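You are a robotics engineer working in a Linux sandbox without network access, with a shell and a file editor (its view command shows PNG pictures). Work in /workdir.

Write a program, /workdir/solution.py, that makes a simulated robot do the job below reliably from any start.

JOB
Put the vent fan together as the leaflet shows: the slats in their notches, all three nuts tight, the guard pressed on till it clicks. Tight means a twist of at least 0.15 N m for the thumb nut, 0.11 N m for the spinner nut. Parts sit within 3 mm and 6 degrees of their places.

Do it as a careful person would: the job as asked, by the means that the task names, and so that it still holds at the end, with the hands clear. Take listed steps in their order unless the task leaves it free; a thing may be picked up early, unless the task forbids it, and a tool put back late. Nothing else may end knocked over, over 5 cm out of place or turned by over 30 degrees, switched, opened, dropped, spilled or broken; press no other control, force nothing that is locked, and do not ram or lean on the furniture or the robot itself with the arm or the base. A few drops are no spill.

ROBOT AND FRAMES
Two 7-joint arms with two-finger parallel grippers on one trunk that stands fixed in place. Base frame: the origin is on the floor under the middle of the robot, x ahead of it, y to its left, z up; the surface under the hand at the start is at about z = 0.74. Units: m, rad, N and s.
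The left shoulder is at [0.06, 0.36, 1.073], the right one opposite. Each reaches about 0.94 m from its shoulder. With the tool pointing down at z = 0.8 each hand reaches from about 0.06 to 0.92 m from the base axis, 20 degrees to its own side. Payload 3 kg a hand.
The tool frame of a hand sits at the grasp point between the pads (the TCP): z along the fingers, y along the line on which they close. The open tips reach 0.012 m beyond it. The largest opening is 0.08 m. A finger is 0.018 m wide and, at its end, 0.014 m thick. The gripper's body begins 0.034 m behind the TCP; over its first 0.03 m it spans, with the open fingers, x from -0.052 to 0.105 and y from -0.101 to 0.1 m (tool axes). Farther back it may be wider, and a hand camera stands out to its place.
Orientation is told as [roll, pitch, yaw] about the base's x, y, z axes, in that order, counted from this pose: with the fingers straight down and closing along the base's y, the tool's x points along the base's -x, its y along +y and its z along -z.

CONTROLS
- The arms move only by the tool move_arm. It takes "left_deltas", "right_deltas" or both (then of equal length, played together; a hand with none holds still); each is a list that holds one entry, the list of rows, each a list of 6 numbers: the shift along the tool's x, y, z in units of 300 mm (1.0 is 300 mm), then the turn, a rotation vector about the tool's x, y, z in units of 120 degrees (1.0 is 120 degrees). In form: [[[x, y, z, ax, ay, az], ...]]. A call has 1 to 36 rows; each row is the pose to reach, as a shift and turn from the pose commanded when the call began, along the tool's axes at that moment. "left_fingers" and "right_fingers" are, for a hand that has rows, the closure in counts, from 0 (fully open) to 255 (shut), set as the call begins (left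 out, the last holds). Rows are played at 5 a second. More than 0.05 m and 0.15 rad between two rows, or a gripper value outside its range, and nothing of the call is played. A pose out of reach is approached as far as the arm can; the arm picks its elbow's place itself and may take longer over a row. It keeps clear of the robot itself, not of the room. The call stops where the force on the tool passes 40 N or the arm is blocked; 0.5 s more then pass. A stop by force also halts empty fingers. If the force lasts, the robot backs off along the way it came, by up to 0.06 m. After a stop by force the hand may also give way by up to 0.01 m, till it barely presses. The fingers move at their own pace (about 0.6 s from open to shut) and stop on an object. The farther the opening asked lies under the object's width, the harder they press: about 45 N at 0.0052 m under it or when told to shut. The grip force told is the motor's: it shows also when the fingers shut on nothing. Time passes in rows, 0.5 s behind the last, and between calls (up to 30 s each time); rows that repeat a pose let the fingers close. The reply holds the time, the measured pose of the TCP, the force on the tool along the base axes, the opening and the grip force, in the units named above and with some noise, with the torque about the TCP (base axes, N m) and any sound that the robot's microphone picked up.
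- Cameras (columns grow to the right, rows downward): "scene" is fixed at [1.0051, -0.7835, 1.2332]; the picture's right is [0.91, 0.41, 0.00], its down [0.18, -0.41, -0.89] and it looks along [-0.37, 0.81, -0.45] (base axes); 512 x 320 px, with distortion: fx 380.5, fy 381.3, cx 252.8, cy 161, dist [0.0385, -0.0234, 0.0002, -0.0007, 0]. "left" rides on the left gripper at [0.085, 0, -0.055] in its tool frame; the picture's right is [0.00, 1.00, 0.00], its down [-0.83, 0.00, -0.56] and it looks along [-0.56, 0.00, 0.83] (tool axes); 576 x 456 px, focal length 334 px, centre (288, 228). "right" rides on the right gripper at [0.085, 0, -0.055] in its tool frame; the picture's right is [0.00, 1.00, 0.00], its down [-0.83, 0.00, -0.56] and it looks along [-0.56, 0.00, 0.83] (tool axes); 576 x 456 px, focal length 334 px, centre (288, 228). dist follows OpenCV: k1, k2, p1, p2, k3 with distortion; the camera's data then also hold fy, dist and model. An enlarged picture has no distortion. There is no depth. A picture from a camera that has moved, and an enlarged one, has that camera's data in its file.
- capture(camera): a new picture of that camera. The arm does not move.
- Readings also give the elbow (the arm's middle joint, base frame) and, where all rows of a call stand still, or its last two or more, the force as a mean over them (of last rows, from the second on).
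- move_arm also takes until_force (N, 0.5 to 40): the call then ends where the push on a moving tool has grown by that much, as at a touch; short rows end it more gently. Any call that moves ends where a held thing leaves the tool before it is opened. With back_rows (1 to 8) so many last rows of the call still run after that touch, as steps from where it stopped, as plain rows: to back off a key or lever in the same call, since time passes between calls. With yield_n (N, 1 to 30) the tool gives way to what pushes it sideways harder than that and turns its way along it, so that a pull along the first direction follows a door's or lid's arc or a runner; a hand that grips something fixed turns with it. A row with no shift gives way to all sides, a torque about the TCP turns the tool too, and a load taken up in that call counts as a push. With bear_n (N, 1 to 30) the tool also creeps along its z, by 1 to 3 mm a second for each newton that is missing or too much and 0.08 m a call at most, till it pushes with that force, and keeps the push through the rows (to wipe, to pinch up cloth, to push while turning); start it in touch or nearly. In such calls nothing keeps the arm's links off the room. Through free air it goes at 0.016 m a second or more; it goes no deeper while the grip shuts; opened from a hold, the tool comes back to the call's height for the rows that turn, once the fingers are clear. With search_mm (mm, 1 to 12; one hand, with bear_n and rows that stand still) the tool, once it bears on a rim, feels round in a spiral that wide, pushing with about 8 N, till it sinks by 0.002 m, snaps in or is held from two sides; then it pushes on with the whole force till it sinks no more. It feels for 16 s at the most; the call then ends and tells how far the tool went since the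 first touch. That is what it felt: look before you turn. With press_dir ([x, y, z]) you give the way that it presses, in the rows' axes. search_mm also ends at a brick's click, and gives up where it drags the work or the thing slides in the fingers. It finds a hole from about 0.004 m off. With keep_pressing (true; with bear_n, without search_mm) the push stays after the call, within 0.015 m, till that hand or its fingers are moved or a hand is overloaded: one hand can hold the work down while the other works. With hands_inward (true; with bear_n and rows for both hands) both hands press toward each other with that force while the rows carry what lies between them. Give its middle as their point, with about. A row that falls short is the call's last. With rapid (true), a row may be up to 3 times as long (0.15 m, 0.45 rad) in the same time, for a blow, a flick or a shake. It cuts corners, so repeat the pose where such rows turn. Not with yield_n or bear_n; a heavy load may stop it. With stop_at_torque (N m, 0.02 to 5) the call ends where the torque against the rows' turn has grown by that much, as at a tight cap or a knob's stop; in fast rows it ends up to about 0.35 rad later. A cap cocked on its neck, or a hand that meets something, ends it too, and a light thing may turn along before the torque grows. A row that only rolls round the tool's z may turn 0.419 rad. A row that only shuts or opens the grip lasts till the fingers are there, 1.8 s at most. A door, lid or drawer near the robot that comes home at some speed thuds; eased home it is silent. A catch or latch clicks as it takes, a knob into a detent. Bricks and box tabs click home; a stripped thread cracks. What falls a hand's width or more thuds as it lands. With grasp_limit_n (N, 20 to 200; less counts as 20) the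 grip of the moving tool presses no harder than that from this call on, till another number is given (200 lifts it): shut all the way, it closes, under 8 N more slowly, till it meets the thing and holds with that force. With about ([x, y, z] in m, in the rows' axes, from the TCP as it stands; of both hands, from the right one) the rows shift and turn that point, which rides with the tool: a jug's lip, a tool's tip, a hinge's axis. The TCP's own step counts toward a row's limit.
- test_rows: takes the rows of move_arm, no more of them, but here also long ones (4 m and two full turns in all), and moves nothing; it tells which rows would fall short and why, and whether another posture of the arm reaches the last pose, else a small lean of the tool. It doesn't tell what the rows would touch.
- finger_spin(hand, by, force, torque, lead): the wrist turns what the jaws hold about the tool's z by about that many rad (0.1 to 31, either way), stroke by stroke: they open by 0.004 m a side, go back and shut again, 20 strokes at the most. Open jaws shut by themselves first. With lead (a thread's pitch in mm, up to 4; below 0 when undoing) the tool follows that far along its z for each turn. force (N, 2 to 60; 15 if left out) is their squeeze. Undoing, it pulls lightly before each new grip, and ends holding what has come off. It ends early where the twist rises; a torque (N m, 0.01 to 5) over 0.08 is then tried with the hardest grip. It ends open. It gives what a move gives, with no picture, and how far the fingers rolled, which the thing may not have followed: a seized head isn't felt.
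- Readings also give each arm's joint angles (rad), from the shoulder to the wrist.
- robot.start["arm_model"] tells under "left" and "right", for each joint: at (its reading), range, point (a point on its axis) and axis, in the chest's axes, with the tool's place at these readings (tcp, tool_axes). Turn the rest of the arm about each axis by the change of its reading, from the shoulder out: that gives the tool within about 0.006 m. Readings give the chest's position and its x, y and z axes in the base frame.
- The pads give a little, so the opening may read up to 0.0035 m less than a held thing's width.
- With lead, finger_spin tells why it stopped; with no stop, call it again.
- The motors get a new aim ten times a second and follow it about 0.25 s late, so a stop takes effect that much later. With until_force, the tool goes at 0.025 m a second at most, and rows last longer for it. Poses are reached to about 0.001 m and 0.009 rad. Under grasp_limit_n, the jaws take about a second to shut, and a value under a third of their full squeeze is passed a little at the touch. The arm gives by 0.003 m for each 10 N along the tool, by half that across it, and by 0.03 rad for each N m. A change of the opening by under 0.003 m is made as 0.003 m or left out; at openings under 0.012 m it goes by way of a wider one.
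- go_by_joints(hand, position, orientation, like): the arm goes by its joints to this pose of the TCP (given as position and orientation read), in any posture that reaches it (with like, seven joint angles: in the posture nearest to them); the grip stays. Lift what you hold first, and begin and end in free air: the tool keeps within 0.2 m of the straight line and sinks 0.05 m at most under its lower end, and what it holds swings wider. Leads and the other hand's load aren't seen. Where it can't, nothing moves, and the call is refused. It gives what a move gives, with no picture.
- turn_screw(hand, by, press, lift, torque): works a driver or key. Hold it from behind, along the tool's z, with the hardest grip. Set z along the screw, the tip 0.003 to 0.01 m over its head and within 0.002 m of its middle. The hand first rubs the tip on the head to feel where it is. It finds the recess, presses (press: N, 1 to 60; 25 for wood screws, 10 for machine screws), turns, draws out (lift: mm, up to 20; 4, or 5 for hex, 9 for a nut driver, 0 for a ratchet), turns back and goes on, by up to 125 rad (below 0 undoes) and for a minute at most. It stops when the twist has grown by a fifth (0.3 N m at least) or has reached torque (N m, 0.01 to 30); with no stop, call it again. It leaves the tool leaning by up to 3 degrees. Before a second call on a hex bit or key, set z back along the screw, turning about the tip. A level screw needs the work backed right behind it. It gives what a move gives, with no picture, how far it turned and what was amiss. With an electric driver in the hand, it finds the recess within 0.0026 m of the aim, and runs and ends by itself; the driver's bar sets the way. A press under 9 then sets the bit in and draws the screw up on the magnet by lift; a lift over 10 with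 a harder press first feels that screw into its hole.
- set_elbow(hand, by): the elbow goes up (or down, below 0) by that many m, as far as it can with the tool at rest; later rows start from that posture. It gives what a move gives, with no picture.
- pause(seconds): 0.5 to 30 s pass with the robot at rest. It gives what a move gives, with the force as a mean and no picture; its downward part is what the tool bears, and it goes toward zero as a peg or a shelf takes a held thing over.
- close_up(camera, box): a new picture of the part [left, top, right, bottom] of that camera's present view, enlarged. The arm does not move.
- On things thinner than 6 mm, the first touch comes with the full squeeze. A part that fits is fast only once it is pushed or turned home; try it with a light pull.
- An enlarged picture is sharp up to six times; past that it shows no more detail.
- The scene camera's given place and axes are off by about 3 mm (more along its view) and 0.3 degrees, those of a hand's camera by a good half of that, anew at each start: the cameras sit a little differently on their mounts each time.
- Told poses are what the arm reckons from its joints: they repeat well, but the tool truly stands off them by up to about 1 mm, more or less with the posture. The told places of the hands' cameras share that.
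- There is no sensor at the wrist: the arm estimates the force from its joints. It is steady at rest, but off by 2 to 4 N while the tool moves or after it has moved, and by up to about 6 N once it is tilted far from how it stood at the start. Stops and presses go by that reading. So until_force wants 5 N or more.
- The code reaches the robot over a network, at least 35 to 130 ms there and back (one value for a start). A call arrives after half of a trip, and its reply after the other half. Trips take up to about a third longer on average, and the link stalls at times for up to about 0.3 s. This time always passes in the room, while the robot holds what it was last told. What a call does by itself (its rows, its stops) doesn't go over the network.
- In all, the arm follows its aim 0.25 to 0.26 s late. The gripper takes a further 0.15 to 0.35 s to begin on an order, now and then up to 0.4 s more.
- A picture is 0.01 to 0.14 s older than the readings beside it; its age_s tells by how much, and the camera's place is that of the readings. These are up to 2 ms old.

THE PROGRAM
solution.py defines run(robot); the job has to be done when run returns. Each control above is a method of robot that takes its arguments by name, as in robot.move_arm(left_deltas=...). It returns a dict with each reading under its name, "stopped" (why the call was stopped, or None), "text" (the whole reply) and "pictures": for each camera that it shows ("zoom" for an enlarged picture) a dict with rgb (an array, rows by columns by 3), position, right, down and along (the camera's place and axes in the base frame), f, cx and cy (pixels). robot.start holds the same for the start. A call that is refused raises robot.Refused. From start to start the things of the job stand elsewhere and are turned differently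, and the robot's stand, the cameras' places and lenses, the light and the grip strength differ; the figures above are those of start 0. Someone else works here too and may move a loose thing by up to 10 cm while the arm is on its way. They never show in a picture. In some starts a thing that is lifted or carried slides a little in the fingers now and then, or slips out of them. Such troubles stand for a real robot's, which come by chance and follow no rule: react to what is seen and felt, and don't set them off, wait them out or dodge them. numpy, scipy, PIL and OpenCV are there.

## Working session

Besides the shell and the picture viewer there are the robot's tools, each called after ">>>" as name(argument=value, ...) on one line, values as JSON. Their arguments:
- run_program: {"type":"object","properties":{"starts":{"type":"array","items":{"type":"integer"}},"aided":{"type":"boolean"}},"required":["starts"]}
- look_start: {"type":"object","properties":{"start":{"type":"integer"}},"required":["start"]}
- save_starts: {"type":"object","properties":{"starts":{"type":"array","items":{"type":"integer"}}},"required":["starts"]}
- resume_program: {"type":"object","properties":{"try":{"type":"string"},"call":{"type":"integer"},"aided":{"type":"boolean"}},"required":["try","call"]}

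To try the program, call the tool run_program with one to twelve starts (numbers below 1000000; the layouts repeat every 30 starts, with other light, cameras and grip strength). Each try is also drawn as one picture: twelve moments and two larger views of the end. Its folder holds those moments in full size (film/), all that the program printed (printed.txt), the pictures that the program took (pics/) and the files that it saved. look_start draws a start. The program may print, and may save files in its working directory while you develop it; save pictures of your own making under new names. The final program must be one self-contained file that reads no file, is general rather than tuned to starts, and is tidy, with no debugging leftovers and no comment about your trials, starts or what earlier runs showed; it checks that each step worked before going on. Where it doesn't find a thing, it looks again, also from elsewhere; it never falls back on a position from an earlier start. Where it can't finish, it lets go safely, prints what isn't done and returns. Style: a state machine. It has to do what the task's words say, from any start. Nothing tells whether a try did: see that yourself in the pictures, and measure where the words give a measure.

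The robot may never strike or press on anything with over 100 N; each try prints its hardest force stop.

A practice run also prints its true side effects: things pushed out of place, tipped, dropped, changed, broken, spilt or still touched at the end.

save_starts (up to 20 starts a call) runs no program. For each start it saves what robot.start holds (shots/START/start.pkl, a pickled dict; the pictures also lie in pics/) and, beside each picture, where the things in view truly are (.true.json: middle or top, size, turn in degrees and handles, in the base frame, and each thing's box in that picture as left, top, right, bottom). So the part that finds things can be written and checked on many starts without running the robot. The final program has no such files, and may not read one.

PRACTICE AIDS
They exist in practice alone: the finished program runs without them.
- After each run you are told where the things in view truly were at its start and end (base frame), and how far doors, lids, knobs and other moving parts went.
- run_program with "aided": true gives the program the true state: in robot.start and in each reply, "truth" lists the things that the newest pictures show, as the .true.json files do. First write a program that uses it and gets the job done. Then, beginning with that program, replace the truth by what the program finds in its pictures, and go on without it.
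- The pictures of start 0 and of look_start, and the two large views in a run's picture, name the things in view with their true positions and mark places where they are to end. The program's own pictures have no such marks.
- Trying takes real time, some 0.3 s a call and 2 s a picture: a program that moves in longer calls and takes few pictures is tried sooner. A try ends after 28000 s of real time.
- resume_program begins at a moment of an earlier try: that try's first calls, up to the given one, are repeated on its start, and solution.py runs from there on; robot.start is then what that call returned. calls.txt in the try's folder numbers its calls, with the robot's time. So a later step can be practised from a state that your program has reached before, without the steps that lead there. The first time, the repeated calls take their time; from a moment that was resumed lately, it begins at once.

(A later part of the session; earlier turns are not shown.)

```bash
cd /workdir && grep -n ">>>" runs/026_start2/log.txt && awk '/== slats/{c++} c>=3' runs/026_start2/log.txt | cut -c1-260 | head -130
```

```text
252:>>> slats: the slat doesn't lie in its notches
274:>>> retrieve: the left arm was stopped: stopped in row 2 (left hand): the held thing left the tool; the commanded pose is now the measured one
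287:>>> retrieve: the slat has moved
306:>>> retrieve: the fingers met something at the slat
340:>>> retrieve: the slat has moved
358:>>> retrieve: the fingers missed the slat
405:>>> retrieve: the fingers missed the slat
418:>>> retrieve: the slat has moved
438:>>> retrieve: the fingers met something at the slat
439:>>> Not done: slats and what follows.
== slats
#42 move_a L t=61.1 n=2  p=[490.1, 7.3, 979.7] o=[0.0, -0.2, 0.2] F=[1.2, 1.7, -2.6] Tz=-0.06 j=[0.194, 0.15, 0.504] w=56 op=12.8 g=0.2 
#43 PIC 14 {'camera': 'left'}
   fit FRAME v=[14] 540.3 7.6 739.4 0.0 -0.0 -45.0 q=1.00 moved=[-0.2 -0.   0. ]
   fit SLAT v=[14] 563.5 -15.1 745.5 0.0 0.0 -135.0 q=0.97 moved=[ 0.6 -0.1  0. ]
   fit SLAT v=[14] 544.6 3.9 745.4 -0.0 -0.0 -135.1 q=0.59 moved=[ 1.4 -0.9 -0. ]
   fit SLAT v=[14] 523.4 25.1 745.4 -0.0 -0.0 -135.7 q=0.32 moved=[-0.   0.5 -0. ]
   fit SLAT v=[14] 504.0 44.5 745.4 -0.0 0.0 -135.6 q=0.47 moved=[0.4 0.1 0. ]
#44 move_a L t=63.8 n=10  p=[547.2, 284.6, 1030.1] o=[0.0, -0.2, 0.2] F=[-0.2, -2.0, -2.2] Tz=-0.01 j=[-0.072, -0.119, 0.222] w=59 op=12.8 g=0.1 
#45 PIC 15 {'camera': 'left'}
   find SLAT v=15 [666.3 294.0 744.0 0.0 0.0 -4.9 q=1.00] [661.8 239.1 744.0 0.0 0.0 -4.8 q=1.00] [671.0 349.0 744.0 0.0 0.0 -4.8 q=1.00]
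   find SLAT v=15 [663.9 238.6 740.0 0.0 -0.0 -4.8 q=1.00] [668.5 294.2 740.0 0.0 -0.0 -4.8 q=1.00] [673.2 349.8 740.0 0.0 -0.0 -4.8 q=0.99]
#46 move_a L t=67.3 n=8 {'left_fingers': 191} p=[662.0, 239.1, 874.7] o=[0.0, 0.0, -4.6] F=[-0.6, 1.1, -2.4] Tz=-0.03 j=[-0.04, 0.471, 0.248] w=62 op=19.7 g=0.0 
#47 PIC 16 {'camera': 'left'}
   fit SLAT v=[16] 661.2 239.7 744.1 0.0 -0.0 -4.9 q=0.97 moved=[-0.6  0.6  0. ]
#48 move_a L t=68.7 n=4  p=[660.5, 239.3, 775.5] o=[0.0, 0.0, -4.7] F=[0.3, 1.4, -0.5] Tz=0.07 j=[0.005, 0.674, 0.188] w=63 op=19.7 g=0.0 
#49 PIC 17 {'camera': 'left'}
   fit SLAT v=[17] 660.1 240.1 745.2 0.0 0.0 -5.0 q=0.95 moved=[-1.1  0.3  1.2]
   fit SLAT v=[16, 17] 660.7 239.9 745.1 0.0 0.0 -4.9 q=0.84 moved=[-0.5  0.1  1.1]
#50 move_a L t=69.8 n=2  p=[660.6, 239.6, 775.6] o=[0.0, 0.0, -5.1] F=[-0.5, -0.3, -1.0] Tz=0.08 j=[0.002, 0.674, 0.19] w=64 op=19.7 g=0.1 
#51 move_a L t=71.1 n=4 {'until_force': 7} p=[660.1, 240.0, 761.5] o=[0.0, 0.0, -5.1] F=[0.3, -0.4, -0.1] Tz=0.01 j=[0.009, 0.703, 0.182] w=65 op=19.7 g=0.2 
#52 move_a L t=72.3 n=1 {'left_fingers': 255} p=[660.1, 239.9, 761.3] o=[0.0, 0.0, -5.2] F=[0.9, -0.3, 0.9] Tz=0.04 j=[0.009, 0.705, 0.182] w=67 op=6.7 g=31.3 
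      TRUTH louvre slat [0.661, 0.249, 0.749] 175.0 0 [0.744, 0.754]
#53 PIC 18 {'camera': 'left'}
   fit SLAT v=[18] 660.0 240.0 745.1 0.0 0.0 -5.2 q=0.81 moved=[-0.7  0.2  0. ]
#54 move_a L t=77.1 n=21  p=[542.6, 4.7, 808.4] o=[0.0, -0.1, -134.9] F=[0.1, 1.2, -0.7] Tz=-0.02 j=[-0.021, 0.703, 0.661] w=72 op=6.7 g=31.9 
      TRUTH louvre slat [0.549, -0.002, 0.793] 45.0 0 [0.788, 0.798]
#55 move_a L t=78.1 n=2  p=[542.5, 5.4, 779.2] o=[0.0, -0.1, -134.9] F=[0.0, 0.9, -1.5] Tz=-0.1 j=[0.014, 0.759, 0.613] w=73 op=6.7 g=32.1 
      TRUTH louvre slat [0.549, -0.001, 0.764] 45.0 0 [0.759, 0.769]
#56 PIC 19 {'camera': 'left'}
   fit SLAT v=[19] 543.0 6.2 762.8 -2.2 -0.8 -135.1 q=0.83 moved=[ 0.4  0.9 -0.2]
   fit FRAME v=[19] 539.1 8.1 740.2 -0.0 0.0 -45.1 q=0.87 moved=[-1.2  0.5  0.8]
#57 move_a L t=79.3 n=3  p=[541.4, 5.6, 776.6] o=[0.0, -0.1, -134.9] F=[1.4, -0.8, -0.9] Tz=0.0 j=[0.017, 0.763, 0.609] w=75 op=6.7 g=32.0 
      TRUTH louvre slat [0.548, -0.001, 0.761] 45.0 0 [0.756, 0.766]
#58 move_a L t=81.0 n=5 {'until_force': 7} p=[541.9, 4.7, 766.2] o=[0.0, -0.2, -134.9] F=[-1.1, 1.1, 0.1] Tz=-0.01 j=[0.033, 0.787, 0.592] w=77 op=6.7 g=31.6 ["stopped in row 5 (left hand): the force on the tool changed by as much as was asked; the commanded p
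      TRUTH louvre slat [0.548, -0.002, 0.751] 45.0 0 [0.746, 0.756]
#59 move_a L t=81.8 n=1  p=[541.4, 5.6, 766.1] o=[0.0, -0.1, -134.9] F=[-1.0, -0.1, 0.2] Tz=0.01 j=[0.031, 0.785, 0.592] w=78 op=6.7 g=32.3 
      TRUTH louvre slat [0.548, -0.001, 0.751] 45.0 0 [0.746, 0.756]
#60 move_a L t=82.9 n=1 {'left_fingers': 214} p=[541.3, 5.5, 766.0] o=[0.0, -0.2, -135.4] F=[-1.5, 0.2, 0.4] Tz=0.02 j=[0.03, 0.785, 0.593] w=78 op=12.8 g=0.0 
      TRUTH louvre slat [0.548, -0.001, 0.751] 45.0 0 [0.746, 0.755]
#61 move_a L t=87.7 n=21  p=[497.5, 7.4, 966.0] o=[0.0, 0.0, -21.5] F=[-1.0, 0.9, -3.0] Tz=-0.12 j=[0.113, 0.201, 0.578] w=81 op=12.8 g=0.0 
#62 move_a L t=89.0 n=4  p=[488.6, 8.5, 979.9] o=[0.0, -0.1, 0.1] F=[0.7, 0.8, -1.9] Tz=-0.01 j=[0.148, 0.148, 0.55] w=82 op=12.8 g=0.0 
#63 PIC 20 {'camera': 'left'}
   fit FRAME v=[20] 540.5 7.8 739.6 -0.0 0.0 -45.1 q=1.00 moved=[ 1.3 -0.3 -0.6]
   fit SLAT v=[20] 543.6 5.4 745.7 0.0 0.0 -135.5 q=0.94 moved=[0.4 0.4 0. ]
== slats
#64 move_a L t=90.1 n=2  p=[490.5, 7.8, 980.0] o=[0.0, 0.0, -0.1] F=[0.0, -0.3, -1.9] Tz=-0.01 j=[0.148, 0.155, 0.548] w=83 op=12.8 g=0.0 
#65 PIC 21 {'camera': 'left'}
   fit FRAME v=[21] 540.1 7.6 739.7 0.0 -0.0 -45.1 q=1.00 moved=[-0.4 -0.2  0.1]
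   fit SLAT v=[21] 563.3 -15.0 745.7 0.0 0.0 -135.0 q=0.96 moved=[ 0.6 -0.   0. ]
   fit SLAT v=[21] 543.2 5.1 745.7 0.0 -0.0 -135.5 q=0.96 moved=[0.2 0.3 0. ]
   fit SLAT v=[21] 522.6 24.9 745.7 -0.0 0.0 -132.7 q=0.39 moved=[-0.6  0.3  0. ]
   fit SLAT v=[21] 504.1 44.3 745.7 -0.0 0.0 -135.5 q=0.45 moved=[ 0.7 -0.2  0. ]
#66 move_a L t=92.9 n=10  p=[547.9, 284.3, 1030.5] o=[-0.1, -0.1, -0.1] F=[-0.5, -0.9, -1.5] Tz=-0.03 j=[-0.115, -0.117, 0.264] w=85 op=12.8 g=0.0 
#67 PIC 22 {'camera': 'left'}
   find SLAT v=22 [666.5 294.2 744.0 0.0 0.0 -4.8 q=1.00] [671.1 349.2 744.0 0.0 -0.0 -4.8 q=1.00] [692.4 347.4 744.0 0.0 -0.0 -4.8 q=0.81] [688.1 292.4 744.0 0.0 -0.0 -4.9 q=0.77]
   find SLAT v=22 [673.3 350.0 740.0 0.0 -0.0 -4.8 q=0.99] [668.7 294.4 740.0 0.0 -0.0 -4.8 q=0.99] [695.9 348.1 740.0 0.0 0.0 -4.8 q=0.82] [691.4 292.5 740.0 0.0 -0.0 -4.9 q=0.76] [660.0 313.4 740.0 -0.0 0.0 175.1 q=0.63]
#68 move_a L t=96.5 n=8 {'left_fingers': 191} p=[666.9, 294.1, 874.6] o=[-0.2, 0.0, -4.8] F=[1.2, 0.9, -0.1] Tz=-0.02 j=[-0.141, 0.464, 0.257] w=89 op=19.7 g=0.0 
#69 PIC 23 {'camera': 'left'}
   fit SLAT v=[23] 665.6 294.5 744.0 0.0 0.0 -4.9 q=0.97 moved=[-0.9  0.3  0. ]
#70 move_a L t=98.1 n=4  p=[665.3, 295.0, 774.7] o=[-0.2, 0.0, -4.8] F=[-0.5, 0.6, -1.2] Tz=0.0 j=[-0.096, 0.668, 0.195] w=91 op=19.7 g=0.1 
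#71 PIC 24 {'camera': 'left'}
   fit SLAT v=[24] 664.5 295.0 745.1 0.0 0.0 -5.0 q=0.89 moved=[-1.   0.5  1.1]
   fit SLAT v=[23, 24] 665.3 294.7 744.5 0.0 0.0 -5.0 q=0.72 moved=[-0.3  0.2  0.5]
#72 move_a L t=99.2 n=2  p=[665.3, 295.2, 774.8] o=[-0.2, 0.0, -4.7] F=[-0.4, 0.6, -1.1] Tz=0.0 j=[-0.096, 0.667, 0.195] w=92 op=19.7 g=0.1 
#73 move_a L t=100.5 n=4 {'until_force': 7} p=[664.8, 294.4, 761.0] o=[0.1, 0.2, -5.1] F=[-0.4, -0.1, -0.1] Tz=0.11 j=[-0.084, 0.698, 0.185] w=93 op=19.7 g=0.2 
#74 move_a L t=101.7 n=1 {'left_fingers': 255} p=[665.3, 294.5, 761.2] o=[0.1, 0.2, -5.1] F=[0.4, 0.0, -0.7] Tz=0.08 j=[-0.084, 0.7, 0.185] w=94 op=6.7 g=31.4 
      TRUTH louvre slat [0.666, 0.304, 0.749] 175.0 0 [0.744, 0.754]
#75 PIC 25 {'camera': 'left'}
   fit SLAT v=[25] 664.8 294.7 744.5 0.0 -0.0 -5.3 q=0.73 moved=[-0.4  0.2  0. ]
#76 move_a L t=106.7 n=21  p=[522.0, 24.1, 808.1] o=[-0.1, 0.3, -135.1] F=[-0.7, 1.4, -2.4] Tz=0.03 j=[-0.065, 0.648, 0.675] w=99 op=6.7 g=31.7 
      TRUTH louvre slat [0.529, 0.018, 0.796] 45.0 0 [0.791, 0.801]
#77 move_a L t=107.7 n=2  p=[522.4, 24.3, 779.8] o=[-0.1, 0.3, -135.2] F=[-1.1, 0.6, -1.5] Tz=0.01 j=[-0.024, 0.705, 0.621] w=100 op=6.7 g=32.2 
      TRUTH louvre slat [0.529, 0.018, 0.768] 45.0 0 [0.763, 0.772]
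#78 PIC 26 {'camera': 'left'}
   fit SLAT v=[26] 523.1 24.6 763.4 0.3 -0.4 -135.4 q=0.85 moved=[ 0.2 -0.   0.2]
   fit FRAME v=[26] 539.2 8.2 740.3 -0.0 -0.0 -45.2 q=0.82 moved=[-0.9  0.5  0.6]
#79 move_a L t=109.0 n=3  p=[521.8, 25.2, 777.0] o=[-0.1, 0.3, -135.2] F=[0.3, -0.3, 0.0] Tz=0.12 j=[-0.021, 0.71, 0.616] w=101 op=6.7 g=32.5 
      TRUTH louvre slat [0.529, 0.019, 0.765] 45.0 0 [0.76, 0.77]
#80 move_a L t=110.5 n=5 {'until_force': 7} p=[522.1, 24.8, 763.0] o=[0.0, 0.2, -135.2] F=[-0.5, 0.2, 4.2] Tz=0.07 j=[-0.002, 0.74, 0.59] w=103 op=6.7 g=32.2 
      TRUTH louvre slat [0.529, 0.018, 0.751] 45.0 0 [0.746, 0.755]
#81 move_a L t=111.3 n=1  p=[522.1, 24.7, 762.9] o=[0.0, 0.2, -135.2] F=[-0.4, 0.1, 4.1] Tz=0.06 j=[-0.002, 0.74, 0.59] w=104 op=6.7 g=32.0 
#82 move_a L t=113.1 n=1 {'left_fingers': 214} p=[522.2, 24.7, 763.0] o=[-0.1, 0.3, -135.1] F=[0.1, -0.2, -0.2] Tz=0.07 j=[0.0, 0.74, 0.59] w=106 op=12.8 g=0.0 
#83 move_a L t=117.9 n=21  p=[493.8, 10.6, 965.3] o=[-0.1, -0.1, -21.5] F=[2.3, 2.2, -2.3] Tz=-0.06 j=[0.073, 0.192, 0.616] w=108 op=12.8 g=0.0 
#84 move_a L t=119.2 n=4  p=[489.2, 8.0, 979.4] o=[0.1, 0.1, 0.0] F=[-0.6, -0.5, -4.9] Tz=-0.19 j=[0.113, 0.157, 0.585] w=109 op=12.8 g=0.0 
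#85 PIC 27 {'camera': 'left'}
   fit FRAME v=[27] 540.3 7.6 739.4 -0.0 -0.0 -45.1 q=1.00 moved=[ 1.1 -0.6 -0.9]
   fit SLAT v=[27] 524.0 24.6 745.4 0.0 0.0 -135.2 q=1.00 moved=[0.6 0.  0. ]
== slats
#86 move_a L t=120.3 n=2  p=[489.8, 7.5, 979.6] o=[0.1, 0.1, -0.1] F=[0.1, 0.3, -2.5] Tz=-0.19 j=[0.113, 0.159, 0.585] w=110 op=12.8 g=0.0 
#87 PIC 28 {'camera': 'left'}
   fit FRAME v=[28] 540.4 7.9 739.7 0.0 -0.0 -45.1 q=1.00 moved=[0.  0.3 0.2]
   fit SLAT v=[28] 563.6 -14.7 745.7 0.0 0.0 -134.9 q=0.97 moved=[0.6 0.  0. ]
   fit SLAT v=[28] 543.5 5.5 745.7 0.0 0.0 -135.5 q=0.92 moved=[0.3 0.4 0. ]
   fit SLAT v=[28] 524.0 24.9 745.7 0.0 0.0 -135.3 q=0.99 moved=[0.6 0.  0. ]
   fit SLAT v=[28] 504.0 44.9 745.7 -0.0 -0.0 -135.1 q=0.44 moved=[ 0.3  0.2 -0. ]
#88 move_a L t=123.0 n=10  p=[547.0, 284.3, 1030.2] o=[0.0, 0.1, -0.1] F=[2.5, -0.1, -1.5] Tz=-0.02 j=[-0.148, -0.119, 0.298] w=113 op=12.8 g=0.0 
#89 PIC 29 {'camera': 'left'}
   find SLAT v=29 [671.1 348.9 744.0 0.0 0.0 -4.8 q=0.99] [692.3 347.1 744.0 0.0 0.0 -4.8 q=0.85] [649.2 350.8 744.0 0.0 0.0 -4.9 q=0.81] [520.4 62.7 744.0 0.0 0.0 44.9 q=0.67]
   find SLAT v=29 [673.3 349.8 740.0 0.0 -0.0 -4.8 q=0.99] [695.6 347.9 740.0 0.0 -0.0 -4.8 q=0.83] [651.1 351.7 740.0 0.0 -0.0 -4.9 q=0.82] [523.7 62.9 740.0 -0.0 -0.0 44.9 q=0.57]
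#90 move_a L t=126.6 n=8 {'left_fingers': 191} p=[648.9, 351.5, 875.1] o=[0.0, -0.2, -4.9] F=[1.6, 0.3, -0.2] Tz=0.01 j=[-0.239, 0.41, 0.257] w=116 op=19.7 g=0.1 
#91 PIC 30 {'camera': 'left'}
   fit SLAT v=[30] 649.0 351.3 744.0 0.0 -0.0 -4.9 q=0.72 moved=[-0.2  0.5  0. ]
#92 move_a L t=128.1 n=4  p=[648.6, 350.9, 775.7] o=[0.0, 0.0, -4.9] F=[-0.7, -0.8, -1.6] Tz=0.02 j=[-0.187, 0.625, 0.19] w=118 op=19.7 g=0.1 
#93 PIC 31 {'camera': 'left'}
   fit SLAT v=[31] 648.4 351.5 745.3 0.0 -0.0 -5.1 q=0.71 moved=[-0.5  0.2  1.2]
   fit SLAT v=[30, 31] 648.1 351.4 745.8 0.0 -0.0 -5.0 q=0.75 moved=[-0.8  0.1  1.7]
#94 move_a L t=129.2 n=2  p=[648.1, 351.9, 776.8] o=[0.0, 0.0, -4.9] F=[0.5, 0.0, -2.1] Tz=-0.02 j=[-0.188, 0.621, 0.19] w=119 op=19.7 g=0.1 
#95 move_a L t=130.5 n=4 {'until_force': 7} p=[647.6, 351.5, 762.4] o=[0.0, 0.0, -4.9] F=[-1.3, 0.8, -0.2] Tz=0.09 j=[-0.18, 0.653, 0.18] w=120 op=19.7 g=0.0 
#96 move_a L t=131.7 n=1 {'left_fingers': 255} p=[647.7, 351.5, 762.4] o=[0.0, 0.0, -4.9] F=[-1.3, 0.8, -0.2] Tz=0.08 j=[-0.18, 0.653, 0.18] w=121 op=6.7 g=31.7 
      TRUTH louvre slat [0.67, 0.359, 0.749] 175.0 0 [0.744, 0.754]
#97 PIC 32 {'camera': 'left'}
   fit SLAT v=[32] 648.3 351.4 745.8 0.0 0.0 -5.2 q=0.72 moved=[ 0.2 -0.   0. ]
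#98 move_a L t=136.5 n=21  p=[503.8, 45.5, 808.7] o=[0.3, -0.1, -134.6] F=[0.3, 0.8, -1.2] Tz=-0.02 j=[-0.115, 0.588, 0.686] w=126 op=6.7 g=32.0 
      TRUTH louvre slat [0.495, 0.023, 0.793] 45.0 3 [0.785, 0.801]
#99 move_a L t=137.4 n=2  p=[504.0, 45.5, 780.2] o=[-0.2, 0.0, -134.6] F=[-0.2, -0.4, -2.6] Tz=-0.1 j=[-0.063, 0.653, 0.625] w=128 op=6.7 g=31.9 
      TRUTH louvre slat [0.495, 0.023, 0.764] 45.0 3 [0.756, 0.773]
#100 PIC 33 {'camera': 'left'}
   fit SLAT v=[33] 503.9 45.7 763.5 -1.4 0.3 -134.5 q=0.69 moved=[ 0.4  0.6 -0.1]
   fit FRAME v=[33] 539.2 8.2 741.0 -0.0 -0.0 -45.3 q=0.94 moved=[-1.2  0.2  1.3]
#101 move_a L t=138.7 n=3  p=[502.8, 45.3, 778.0] o=[-0.1, 0.0, -135.1] F=[-0.2, 0.5, -1.1] Tz=0.03 j=[-0.063, 0.656, 0.621] w=130 op=6.7 g=32.5 
      TRUTH louvre slat [0.494, 0.023, 0.763] 45.0 2 [0.756, 0.77]
#102 move_a L t=140.3 n=5 {'until_force': 7} p=[503.2, 45.9, 768.1] o=[-0.2, 0.0, -135.1] F=[1.4, -0.7, -0.7] Tz=-0.17 j=[-0.047, 0.677, 0.6] w=132 op=6.9 g=31.9 ["stopped in row 5 (left hand): the force on the tool changed by as much as was asked; the command
      TRUTH louvre slat [0.548, -0.002, 0.751] 45.0 0 [0.746, 0.755]
      TRUTH louvre slat [0.494, 0.024, 0.757] 45.0 6 [0.745, 0.769]
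#103 move_a L t=141.1 n=1  p=[503.3, 45.8, 768.0] o=[-0.2, -0.1, -135.1] F=[1.0, 0.2, 0.0] Tz=-0.17 j=[-0.047, 0.677, 0.6] w=134 op=6.7 g=31.8 
#104 move_a L t=142.2 n=1 {'left_fingers': 214} p=[503.3, 45.8, 768.1] o=[-0.1, -0.1, -135.1] F=[0.6, -0.1, 1.0] Tz=-0.16 j=[-0.047, 0.677, 0.6] w=136 op=12.8 g=0.1 
      TRUTH louvre frame [0.539, 0.009, 0.755] 45.0 0 [0.74, 0.77]
      TRUTH louvre slat [0.529, 0.019, 0.751] 45.0 0 [0.746, 0.755]
      TRUTH louvre slat [0.494, 0.024, 0.756] 44.0 13 [0.739, 0.773]
```

```bash
cd /workdir && cat dev/lib.py dev/s4.py dev/tk.py | head -140
```

```text
import sys,glob,pickle,json,os
for _f in sorted(glob.glob('/workdir/src/p[123]*.py')): exec(compile(open(_f).read(),_f,'exec'))
sys.path.insert(0,'/workdir/dev'); import tk
def loadv(path,h,mount=None):
    p=pickle.load(open(path,'rb'))
    if 'last' in p: place,op=p['last'][h+'_position'],p['last'][h+'_opening']
    else:
        told=np.c_[p['right'],p['down'],p['along']]; place=p['position']-told@MOUNT[:3,:3].T@MOUNT[:3,3]; op=0.08
    return View(p,place,op,MOUNT if mount is None else mount)
def overlay(v,items,k=2,crop=True,others=()):
    im=cv2.resize(v.rgb,None,fx=k,fy=k,interpolation=cv2.INTER_CUBIC); allp=[]
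    for shape,pose in items:
        e=v.edges(shape,pose,0.4*MM,others)
        if e is None: continue
        px=(v.project(e['points'])[0]+0.5)*k-0.5; allp.append(px)
        ok=e['found']&(np.abs(e['offset'])<np.maximum(0.35*MM*e['scale'],0.8))
        for q,o in zip(px,ok): cv2.circle(im,(int(q[0]*16),int(q[1]*16)),14,(0,255,0) if o else (255,0,0),-1,cv2.LINE_AA,4)
    if crop and allp:
        a=np.vstack(allp);lo=np.maximum(a.min(0)-25,0).astype(int);hi=(a.max(0)+25).astype(int); im=im[lo[1]:hi[1],lo[0]:hi[0]]
    return im
def sheet(ims,f,cols=3,w=520,h=None):
    h=h or int(w*0.8); out=[]
    for i in ims:
        s=min(w/i.shape[1],h/i.shape[0]); out.append(cv2.resize(i,None,fx=s,fy=s,interpolation=cv2.INTER_AREA if s<1 else cv2.INTER_CUBIC))
    tk.save(out,f,cols)
def show(T): return np.round(np.r_[T[:3,3]*1000,Rotation.from_matrix(T[:3,:3]).as_euler('xyz',degrees=True)],2)
def bundle(items,views,mount=None,free=(2e-3,2e-3,1e-6,4e-3,4e-3,4e-3),spread=(.01,.01,.003,1e-6,1e-6,.1)):
    """items: [shape,pose]; one camera mount for all views"""
    mount=MOUNT.copy() if mount is None else mount.copy(); m0=mount.copy(); n=len(items); p0=[it[1].copy() for it in items]
    for span in np.r_[np.geomspace(4*MM,.4*MM,10),[.4*MM]*4]:
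        H=np.diag(1/np.square(np.r_[free,np.tile(spread,n)]))
        err=[np.r_[a[:3,3]-b[:3,3],Rotation.from_matrix(a[:3,:3]@b[:3,:3].T).as_rotvec()] for a,b in [(m0,mount)]+[(a,it[1]) for a,it in zip(p0,items)]]
        g=H@np.concatenate(err); res=[]
        for v in views:
            v.camera=v.hand@mount
            for i,(sh,T) in enumerate(items):
                e=v.edges(sh,T,span)
                if e is None: continue
                J=np.zeros((len(e['offset']),6+6*n))
                J[:,6+6*i:12+6*i]=np.c_[e['gain'],np.cross(e['points']-T[:3,3],e['gain'])]
                J[:,:3]=-e['gain']@v.hand[:3,:3]; J[:,3:6]=-np.cross(e['points']-v.camera[:3,3],e['gain'])@v.hand[:3,:3]
                H=H+J.T@(J*e['weight'][:,None]); g=g+J.T@(e['weight']*e['offset']); res.append(np.sqrt(np.average(e['offset']**2,weights=e['weight']+1e-9)))
        d=np.linalg.solve(H,g)
        mount=pose_of(mount[:3,3]+d[:3],spin(d[3:6])@mount[:3,:3])
        for i,it in enumerate(items):
            s=d[6+6*i:12+6*i]; it[1]=pose_of(it[1][:3,3]+s[:3],spin(s[3:])@it[1][:3,:3])
    for v in views: v.camera=v.hand@mount
    return mount,res
def dmount(m): return np.round(np.r_[(m[:3,3]-MOUNT[:3,3])*1e3,Rotation.from_matrix(m[:3,:3]@MOUNT[:3,:3].T).as_rotvec()*1e3],2)
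def groupfix(shape,obs,span=1*MM,others=()):
    """per edge group: least-squares shift (lateral, z) in mm over (view,pose) pairs"""
    out={}
    for v,T in obs:
        e=v.edges(shape,T,span,others)
        if e is None: continue
        t=shape.tangents[e['keep']]; lat=np.cross(t,[0,0,1.]); up=np.cross(lat,t); gl=e['gain']@T[:3,:3]*MM
        for g,a,b,o,w,f in zip(shape.groups[e['keep']],(gl*lat).sum(1),(gl*up).sum(1),e['offset'],e['weight'],e['found']): out.setdefault(g,[]).append((a,b,o,w,f))
    for g in sorted(out):
        a=np.array(out[g]);J=a[:,:2];w=a[:,3]
        d=np.linalg.solve(J.T@(J*w[:,None])+np.eye(2)*.5,J.T@(w*a[:,2])); l=(J[:,0]*w)@a[:,2]/((J[:,0]**2)@w+1e-9)
        P=shape.points[shape.groups==g]*1e3; t=shape.tangents[shape.groups==g][0]
        print(f'g{g} p0={np.round(P[0],1)} out={np.round(np.cross(t,[0,0,1]))} n={len(a)} found={a[:,4].mean():.2f} w={w.mean():.2f} lat,z={np.round(d,2)} latonly={l:.2f}')
np.set_printoptions(suppress=True,linewidth=200)
def calib(v):
    f=v.fingers; r=find_mount(v); v.fingers=f; return r
def startmount(s,h):
    st=pickle.load(open(f'/workdir/shots/{s}/start.pkl','rb')); return calib(View(st['pictures'][h],st[h+'_position'],.08,MOUNT))[0]
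FLAT=(.01,.01,.001,1e-6,1e-6,.1); ROUND=(.01,.01,.001,1e-6,1e-6,1e-6)
from PIL import Image
def runview(run,i):
    """view number i (1-based) of a run folder"""
    d=glob.glob(f'/workdir/runs/{run}')[0]; meta,place,op,mount=pickle.load(open(d+'/views.pkl','rb'))[i-1]
    for f in sorted(glob.glob(d+'/pics/*.json')):
        if f.endswith('true.json'): continue
        j=json.load(open(f))
        if np.allclose(j['position'],meta['position'],atol=1e-6) and abs(j['f']-meta['f'])<1e-6 and j.get('age_s')==meta.get('age_s',j.get('age_s')):
            v=View({**meta,'rgb':np.array(Image.open(f[:-4]+'png').convert('RGB'))},place,op,mount); v.index=i; return v
exec(open('/workdir/dev/lib.py').read())
import re
def logpose(run,what,view,n=0):
    m=re.findall(rf'fit {what} v=\[{view}\] ([-\d. ]+) q',open(f'/workdir/runs/{run}/log.txt').read())[n]; p=[float(x) for x in m.split()]
    return pose_of(np.array(p[:3])*MM,Rotation.from_euler('xyz',p[3:],degrees=True).as_matrix())
if __name__=='__main__':
  ims=[]
  for run,i in (('021_start0',18),('021_start4',12)):
    v=runview(run,i); F=logpose(run,'FRAME',i); S=logpose(run,'SLAT',i)
    ims.append(overlay(v,[(FRAME,F)],k=2,crop=False,others=[(SLAT,S)])[:, 150:1100])
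  tk.save(ims,'/workdir/pics/a.png',2)
import numpy as np, pickle, cv2, json
from PIL import Image
def load(p): return pickle.load(open(p,'rb'))
def axes(p): return np.array([p['right'],p['down'],p['along']],float)
def proj(p,X):
    q=(np.asarray(X,float)-p['position'])@axes(p).T
    return np.stack([p['f']*q[...,0]/q[...,2]+p['cx'],p.get('fy',p['f'])*q[...,1]/q[...,2]+p['cy']],-1)
def ray(p,uv):
    uv=np.asarray(uv,float)
    d=np.stack([(uv[...,0]-p['cx'])/p['f'],(uv[...,1]-p['cy'])/p['f'],np.ones(uv.shape[:-1])],-1)@axes(p)
    return d
def back(p,uv,z):
    d=ray(p,uv); t=(z-p['position'][2])/d[...,2]
    return p['position']+d*t[...,None]
def rect(p,c,half,res=0.0002,grid=0.01,yaw=0):
    n=int(round(2*half/res))
    a=(np.arange(n)-(n-1)/2)*res
    V,U=np.meshgrid(a,a)  # rows = +x, cols=+y
    cs,sn=np.cos(yaw),np.sin(yaw)
    X=np.stack([c[0]+U*cs-V*sn,c[1]+U*sn+V*cs,np.full_like(U,c[2])],-1)
    uv=(proj(p,X)-0.5).astype(np.float32)
    im=cv2.remap(p['rgb'],uv[...,0],uv[...,1],cv2.INTER_CUBIC)
    if grid:
        k=int(half/grid)
        for i in range(-k,k+1):
            x=int(round((n-1)/2+i*grid/res))
            if 0<=x<n:
                im[x,::4]=(255,0,255); im[::4,x]=(255,0,255)
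                cv2.putText(im,f'{i*grid*1000:.0f}',(x+1,10),0,0.35,(0,0,255)); cv2.putText(im,f'{i*grid*1000:.0f}',(0,x-1),0,0.35,(0,0,255))
    return im
def tri(obs):
    A=np.zeros((3,3));b=np.zeros(3)
    for p,uv in obs:
        d=ray(p,uv);d/=np.linalg.norm(d);M=np.eye(3)-np.outer(d,d);A+=M;b+=M@p['position']
    return np.linalg.solve(A,b)
def save(ims,f,cols=2):
    w=max(i.shape[1] for i in ims);h=max(i.shape[0] for i in ims)
    m=np.zeros((h*((len(ims)+cols-1)//cols),w*cols,3),np.uint8)
    for k,i in enumerate(ims):
        if i.ndim==2: i=np.dstack([i]*3)
        m[(k//cols)*h:(k//cols)*h+i.shape[0],(k%cols)*w:(k%cols)*w+i.shape[1]]=i
    Image.fromarray(m).save(f)
```

```bash
cd /workdir && sed -n 245,440p runs/026_start2/log.txt | sed -E 's/ j=\[[^]]*\] w=[0-9]+//; s/Tz=[-0-9.]+//' | cut -c1-250 | head -110
```

```text
      TRUTH louvre slat [0.529, 0.019, 0.751] 45.0 0 [0.746, 0.755]
      TRUTH louvre slat [0.494, 0.024, 0.756] 44.0 13 [0.739, 0.773]
#105 move_a L t=147.0 n=21  p=[491.5, 13.9, 965.5] o=[0.0, 0.0, -21.4] F=[0.9, 1.4, -0.9]  op=12.8 g=0.1 
#106 move_a L t=148.3 n=4  p=[489.3, 7.3, 979.9] o=[-0.1, 0.0, 0.1] F=[0.1, 0.6, -2.6]  op=12.8 g=0.0 
#107 PIC 34 {'camera': 'left'}
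   fit FRAME v=[34] 540.0 7.9 739.8 -0.0 -0.0 -45.1 q=0.98 moved=[ 0.8 -0.3 -1.2]
   fit SLAT v=[34] 503.4 45.2 745.8 0.0 -0.0 -135.1 q=0.55 moved=[0.1 0.4 0. ]
>>> slats: the slat doesn't lie in its notches
== recover
== retrieve
#108 move_a L t=149.6 n=3  p=[452.8, 4.5, 979.7] o=[-0.1, -0.1, 0.0] F=[1.6, 0.0, -2.3]  op=12.8 g=0.1 
#109 PIC 35 {'camera': 'left'}
#110 move_a L t=151.0 n=4  p=[452.8, 84.8, 980.2] o=[-0.1, 0.0, 0.0] F=[0.5, -0.6, -1.6]  op=12.8 g=0.1 
#111 PIC 36 {'camera': 'left'}
   askew SLAT v=[35, 36] [561.6 -14.5 748.4 2.0 -0.4 -135.4 q=0.93] [543.1 6.7 748.2 2.2 3.6 -133.6 q=0.92] [524.5 23.0 748.3 18.9 1.4 -134.7 q=0.91] [574.5 -28.5 751.5 5.3 1.5 43.9 q=0.83]
#112 move_a L t=156.0 n=9 {'left_fingers': 191} p=[540.9, 6.0, 878.6] o=[-2.1, -3.7, 46.1] F=[-0.5, 0.0, -1.3]  op=19.7 g=0.1 
#113 PIC 37 {'camera': 'left'}
   fit SLAT v=[37] 543.1 6.7 748.2 2.2 3.6 -135.4 q=0.87 moved=[ 0.   0.1 -0. ]
#114 move_a L t=157.4 n=4  p=[541.3, 6.2, 779.0] o=[-2.1, -3.7, 44.7] F=[-0.5, 0.3, -1.4]  op=19.7 g=0.1 
#115 PIC 38 {'camera': 'left'}
   fit SLAT v=[38] 542.5 7.3 751.3 -3.3 0.4 -135.6 q=0.89 moved=[-0.6  0.5  3.1]
   fit SLAT v=[37, 38] 542.0 6.6 751.0 -2.5 1.0 -135.6 q=0.88 moved=[-1.1 -0.1  2.8]
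#116 move_a L t=158.5 n=2  p=[542.8, 5.7, 782.1] o=[2.6, -0.9, 44.4] F=[1.2, -0.3, -1.8]  op=19.7 g=0.1 
#117 move_a L t=159.9 n=4 {'until_force': 7} p=[542.2, 5.9, 767.2] o=[2.5, -1.0, 44.4] F=[-0.4, 1.6, -0.4]  op=19.7 g=0.0 
#118 move_a L t=161.0 n=1 {'left_fingers': 255} p=[542.2, 5.8, 767.3] o=[2.5, -1.0, 44.4] F=[-0.3, 1.5, -0.4]  op=6.7 g=32.4 
      TRUTH louvre slat [0.548, -0.001, 0.751] 44.0 1 [0.746, 0.756]
#119 move_a L t=161.9 n=21  p=[541.7, 5.5, 797.9] o=[2.5, -1.0, 44.4] F=[0.2, 0.0, -2.5]  op=0.0 g=25.1 ['stopped in row 2 (left hand): the held thing left the tool; the commanded pose is now the measured one']
      TRUTH louvre slat [0.547, -0.001, 0.751] 45.0 0 [0.746, 0.755]
      TRUTH louvre slat [0.493, 0.024, 0.756] 44.0 13 [0.739, 0.773]
>>> retrieve: the left arm was stopped: stopped in row 2 (left hand): the held thing left the tool; the commanded pose is now the measured one
== recover
#120 move_a L t=163.0 n=1 {'left_fingers': 223} p=[541.9, 5.8, 798.0] o=[2.5, -1.0, 44.4] F=[0.9, -0.2, -2.6]  op=10.1 g=0.0 
#121 move_a L t=164.8 n=6  p=[541.3, 5.6, 890.0] o=[2.5, -1.0, 44.4] F=[-0.7, 0.1, -3.5]  op=10.1 g=0.0 
== retrieve
#122 move_a L t=166.7 n=7  p=[491.3, -34.5, 979.8] o=[-0.1, -0.2, 0.2] F=[-0.8, 0.8, -1.4]  op=10.1 g=0.1 
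#123 PIC 39 {'camera': 'left'}
#124 move_a L t=168.2 n=4  p=[492.0, 46.0, 979.8] o=[-0.1, -0.1, -0.2] F=[0.3, 0.2, -2.5]  op=10.1 g=0.1 
#125 PIC 40 {'camera': 'left'}
   askew SLAT v=[39, 40] [559.8 -13.9 750.2 4.1 2.1 44.0 q=0.96] [523.6 23.2 748.1 14.2 -1.3 -135.5 q=0.95] [541.4 5.6 747.5 2.3 -0.0 -135.2 q=0.92] [575.2 -28.2 752.0 2.3 -0.2 44.9 q=0.77]
#126 move_a L t=172.7 n=8 {'left_fingers': 191} p=[562.7, -14.8, 880.5] o=[4.2, 2.3, 43.8] F=[0.1, 0.8, -2.6]  op=19.9 g=0.1 
#127 PIC 41 {'camera': 'left'}
   fit SLAT v=[41] 560.0 -13.9 750.1 4.1 2.1 43.1 q=0.48 moved=[ 0.2 -0.1 -0. ]
>>> retrieve: the slat has moved
== recover
#128 move_a L t=173.7 n=2  p=[562.6, -14.6, 889.8] o=[4.1, 2.3, 43.8] F=[-0.4, 2.1, -2.7]  op=19.9 g=0.1 
== retrieve
#129 move_a L t=175.7 n=7  p=[492.1, -34.2, 979.9] o=[0.1, -0.1, -0.1] F=[0.3, 0.1, -1.3]  op=19.9 g=0.0 
#130 PIC 42 {'camera': 'left'}
#131 move_a L t=177.1 n=4  p=[491.6, 45.5, 980.2] o=[0.0, 0.0, 0.0] F=[0.0, -1.0, -1.6]  op=19.9 g=0.1 
#132 PIC 43 {'camera': 'left'}
   askew SLAT v=[42, 43] [523.9 23.0 747.8 14.1 -2.0 -135.7 q=0.97] [560.2 -14.0 750.0 3.9 2.1 44.0 q=0.97] [487.7 28.9 750.5 9.6 -8.6 -136.5 q=0.94] [542.2 5.0 748.0 -8.0 -0.6 44.9 q=0.78] [575.5 -28.9 751.4 2.0 1.0 44.3 q=0.77] [552.5 -8.8 766.5 -1
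#133 move_a L t=181.8 n=9 {'left_fingers': 191} p=[518.7, 29.1, 877.5] o=[-14.0, 2.1, 44.4] F=[0.8, -0.4, -0.3]  op=19.9 g=0.0 
#134 PIC 44 {'camera': 'left'}
   fit SLAT v=[44] 523.4 23.9 747.7 14.1 -2.0 -135.5 q=0.94 moved=[-0.5  0.9 -0. ]
#135 move_a L t=183.2 n=4  p=[518.5, 30.1, 777.9] o=[-14.0, 2.1, 44.4] F=[-0.6, -0.2, -1.5]  op=19.9 g=0.1 
#136 PIC 45 {'camera': 'left'}
   fit SLAT v=[45] 525.4 23.6 745.0 20.9 -0.0 -135.3 q=0.90 moved=[ 2.  -0.3 -2.7]
   fit SLAT v=[44, 45] 523.9 23.8 747.0 16.5 -1.1 -135.4 q=0.92 moved=[ 0.5 -0.1 -0.7]
#137 move_a L t=184.3 n=2  p=[518.0, 30.2, 777.2] o=[-16.4, 1.1, 44.6] F=[-0.8, -0.1, -2.5]  op=19.9 g=0.0 
#138 move_a L t=185.3 n=4 {'until_force': 7} p=[518.3, 30.4, 776.0] o=[-16.3, 1.1, 44.6] F=[0.7, -1.1, -0.2]  op=19.9 g=0.2 ["stopped in row 2 (left hand): the force on the tool changed by as much as was asked; the commanded pose now lies on the row'
      TRUTH louvre slat [0.494, 0.024, 0.756] 44.0 13 [0.739, 0.772]
>>> retrieve: the fingers met something at the slat
== recover
#139 move_a L t=187.3 n=7  p=[518.2, 30.8, 889.7] o=[-16.4, 1.1, 44.6] F=[0.2, 0.8, -2.5]  op=19.9 g=0.0 
== retrieve
#140 move_a L t=189.4 n=8  p=[492.1, -34.7, 979.7] o=[0.0, 0.0, 0.0] F=[-1.4, 1.8, -3.2]  op=19.9 g=0.1 
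#141 PIC 46 {'camera': 'left'}
#142 move_a L t=190.8 n=4  p=[491.5, 45.6, 979.8] o=[-0.1, 0.0, 0.1] F=[-0.5, -1.3, -1.9]  op=19.9 g=0.0 
#143 PIC 47 {'camera': 'left'}
   askew SLAT v=[46, 47] [560.7 -14.2 749.3 3.3 1.9 44.0 q=0.96] [524.3 22.9 747.0 14.5 -1.6 -135.6 q=0.96] [488.3 29.1 749.6 10.1 -8.2 -136.4 q=0.95] [542.1 5.3 746.5 2.6 0.2 -135.1 q=0.92] [576.0 -29.4 750.6 0.8 1.6 43.9 q=0.77]
#144 move_a L t=195.3 n=8 {'left_fingers': 191} p=[562.7, -14.8, 880.1] o=[3.3, 1.8, 44.3] F=[-0.5, 0.8, -0.8]  op=19.9 g=0.0 
#145 PIC 48 {'camera': 'left'}
   fit SLAT v=[48] 561.0 -14.3 749.3 3.3 1.9 44.8 q=0.76 moved=[ 0.3 -0.1 -0. ]
#146 move_a L t=196.7 n=4  p=[562.8, -14.7, 779.5] o=[3.4, 1.9, 44.8] F=[0.0, 0.7, -1.1]  op=19.9 g=0.1 
#147 PIC 49 {'camera': 'left'}
   fit SLAT v=[49] 560.7 -14.7 750.5 3.7 3.9 44.9 q=0.85 moved=[-0.4 -0.5  1.2]
   fit SLAT v=[48, 49] 560.9 -14.4 749.9 3.4 3.3 44.9 q=0.81 moved=[-0.1 -0.2  0.6]
#148 move_a L t=197.8 n=2  p=[563.4, -14.4, 781.0] o=[3.1, 3.3, 44.7] F=[0.9, 1.0, -2.1]  op=19.9 g=0.1 
#149 move_a L t=199.2 n=4 {'until_force': 7} p=[562.3, -14.6, 766.3] o=[3.1, 3.3, 44.6] F=[0.7, 2.2, -1.5]  op=19.9 g=0.0 
#150 move_a L t=200.3 n=1 {'left_fingers': 255} p=[562.5, -14.4, 766.5] o=[3.4, 3.2, 45.0] F=[0.6, 1.6, -1.4]  op=6.7 g=32.8 
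#151 move_a L t=203.9 n=15  p=[649.3, 350.7, 780.7] o=[0.2, -0.1, -4.4] F=[-1.2, 1.2, -2.4]  op=6.7 g=31.8 
      TRUTH louvre slat [0.649, 0.341, 0.766] -4.0 5 [0.757, 0.775]
#152 move_a L t=205.8 n=7 {'until_force': 7} p=[649.7, 350.5, 763.9] o=[0.1, -0.1, -4.9] F=[0.1, 0.0, -0.9]  op=6.7 g=32.0 ["stopped in row 7 (left hand): the force on the tool changed by as much as was asked; the commanded pose now lies on the row's
      TRUTH louvre slat [0.649, 0.341, 0.749] -5.0 0 [0.744, 0.753]
#153 move_a L t=206.6 n=1  p=[649.8, 350.7, 763.9] o=[0.1, -0.1, -4.9] F=[-0.1, 0.0, -1.1]  op=6.7 g=32.2 
#154 move_a L t=207.7 n=1 {'left_fingers': 191} p=[649.7, 350.6, 764.3] o=[0.1, -0.1, -4.9] F=[0.1, -0.7, -1.0]  op=19.7 g=0.0 
== retrieve
#155 move_a L t=210.1 n=9  p=[599.0, 310.9, 979.4] o=[-0.2, 0.0, -0.2] F=[0.4, 1.0, -1.5]  op=19.7 g=0.0 
#156 PIC 50 {'camera': 'left'}
#157 move_a L t=211.7 n=4  p=[599.0, 391.0, 980.0] o=[-0.2, 0.0, -0.1] F=[0.7, 0.2, -2.8]  op=19.7 g=0.1 
#158 PIC 51 {'camera': 'left'}
   askew SLAT v=[50, 51] [650.1 349.6 745.3 1.9 -0.5 175.0 q=1.00] [633.4 351.1 745.5 1.9 -0.3 175.0 q=0.80] [639.6 354.2 768.3 -5.8 -4.7 174.5 q=0.63]
#159 move_a L t=215.6 n=4 {'left_fingers': 191} p=[642.1, 350.8, 898.2] o=[5.9, 4.8, -5.5] F=[-0.8, 0.8, 0.0]  op=19.7 g=0.0 
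#160 PIC 52 {'camera': 'left'}
   fit SLAT v=[52] 639.3 352.1 768.2 -5.8 -4.7 174.5 q=0.47 moved=[-0.3 -2.1 -0.1]
>>> retrieve: the slat has moved
== recover
== retrieve
#161 move_a L t=217.0 n=4  p=[598.7, 310.5, 979.7] o=[0.1, 0.1, 0.1] F=[1.2, 0.3, -2.5]  op=19.7 g=0.1 
#162 PIC 53 {'camera': 'left'}
#163 move_a L t=218.4 n=4  p=[599.2, 391.4, 979.7] o=[0.1, 0.1, 0.1] F=[-1.0, -0.8, -2.1]  op=19.7 g=0.1 
#164 PIC 54 {'camera': 'left'}
   askew SLAT v=[53, 54] [650.3 349.8 744.2 2.8 -0.2 175.0 q=1.00] [626.0 351.9 744.4 3.0 -0.5 175.0 q=0.77] [638.9 336.4 764.8 -36.2 -0.9 -5.1 q=0.65] [645.2 353.4 763.6 -4.1 -1.0 174.9 q=0.64]
#165 move_a L t=223.1 n=6 {'left_fingers': 191} p=[640.0, 355.1, 890.1] o=[-36.2, -1.0, -5.2] F=[-0.1, 0.3, -1.1]  op=19.7 g=0.0 
#166 PIC 55 {'camera': 'left'}
   fit SLAT v=[55] 639.1 336.3 764.8 -36.2 -0.9 -4.6 q=0.62 moved=[ 0.3 -0.1  0. ]
#167 move_a L t=224.5 n=4  p=[640.5, 354.7, 789.4] o=[-36.3, -0.8, -4.6] F=[-1.1, -0.4, -1.2]  op=19.7 g=0.1 
#168 PIC 56 {'camera': 'left'}
   fit SLAT v=[56] 637.5 338.5 767.9 -41.4 0.7 -5.2 q=0.57 moved=[-1.6  2.2  3.1]
   fit SLAT v=[55, 56] 639.6 335.6 762.6 -34.8 -0.7 -4.6 q=0.60 moved=[ 0.4 -0.6 -2.2]
```

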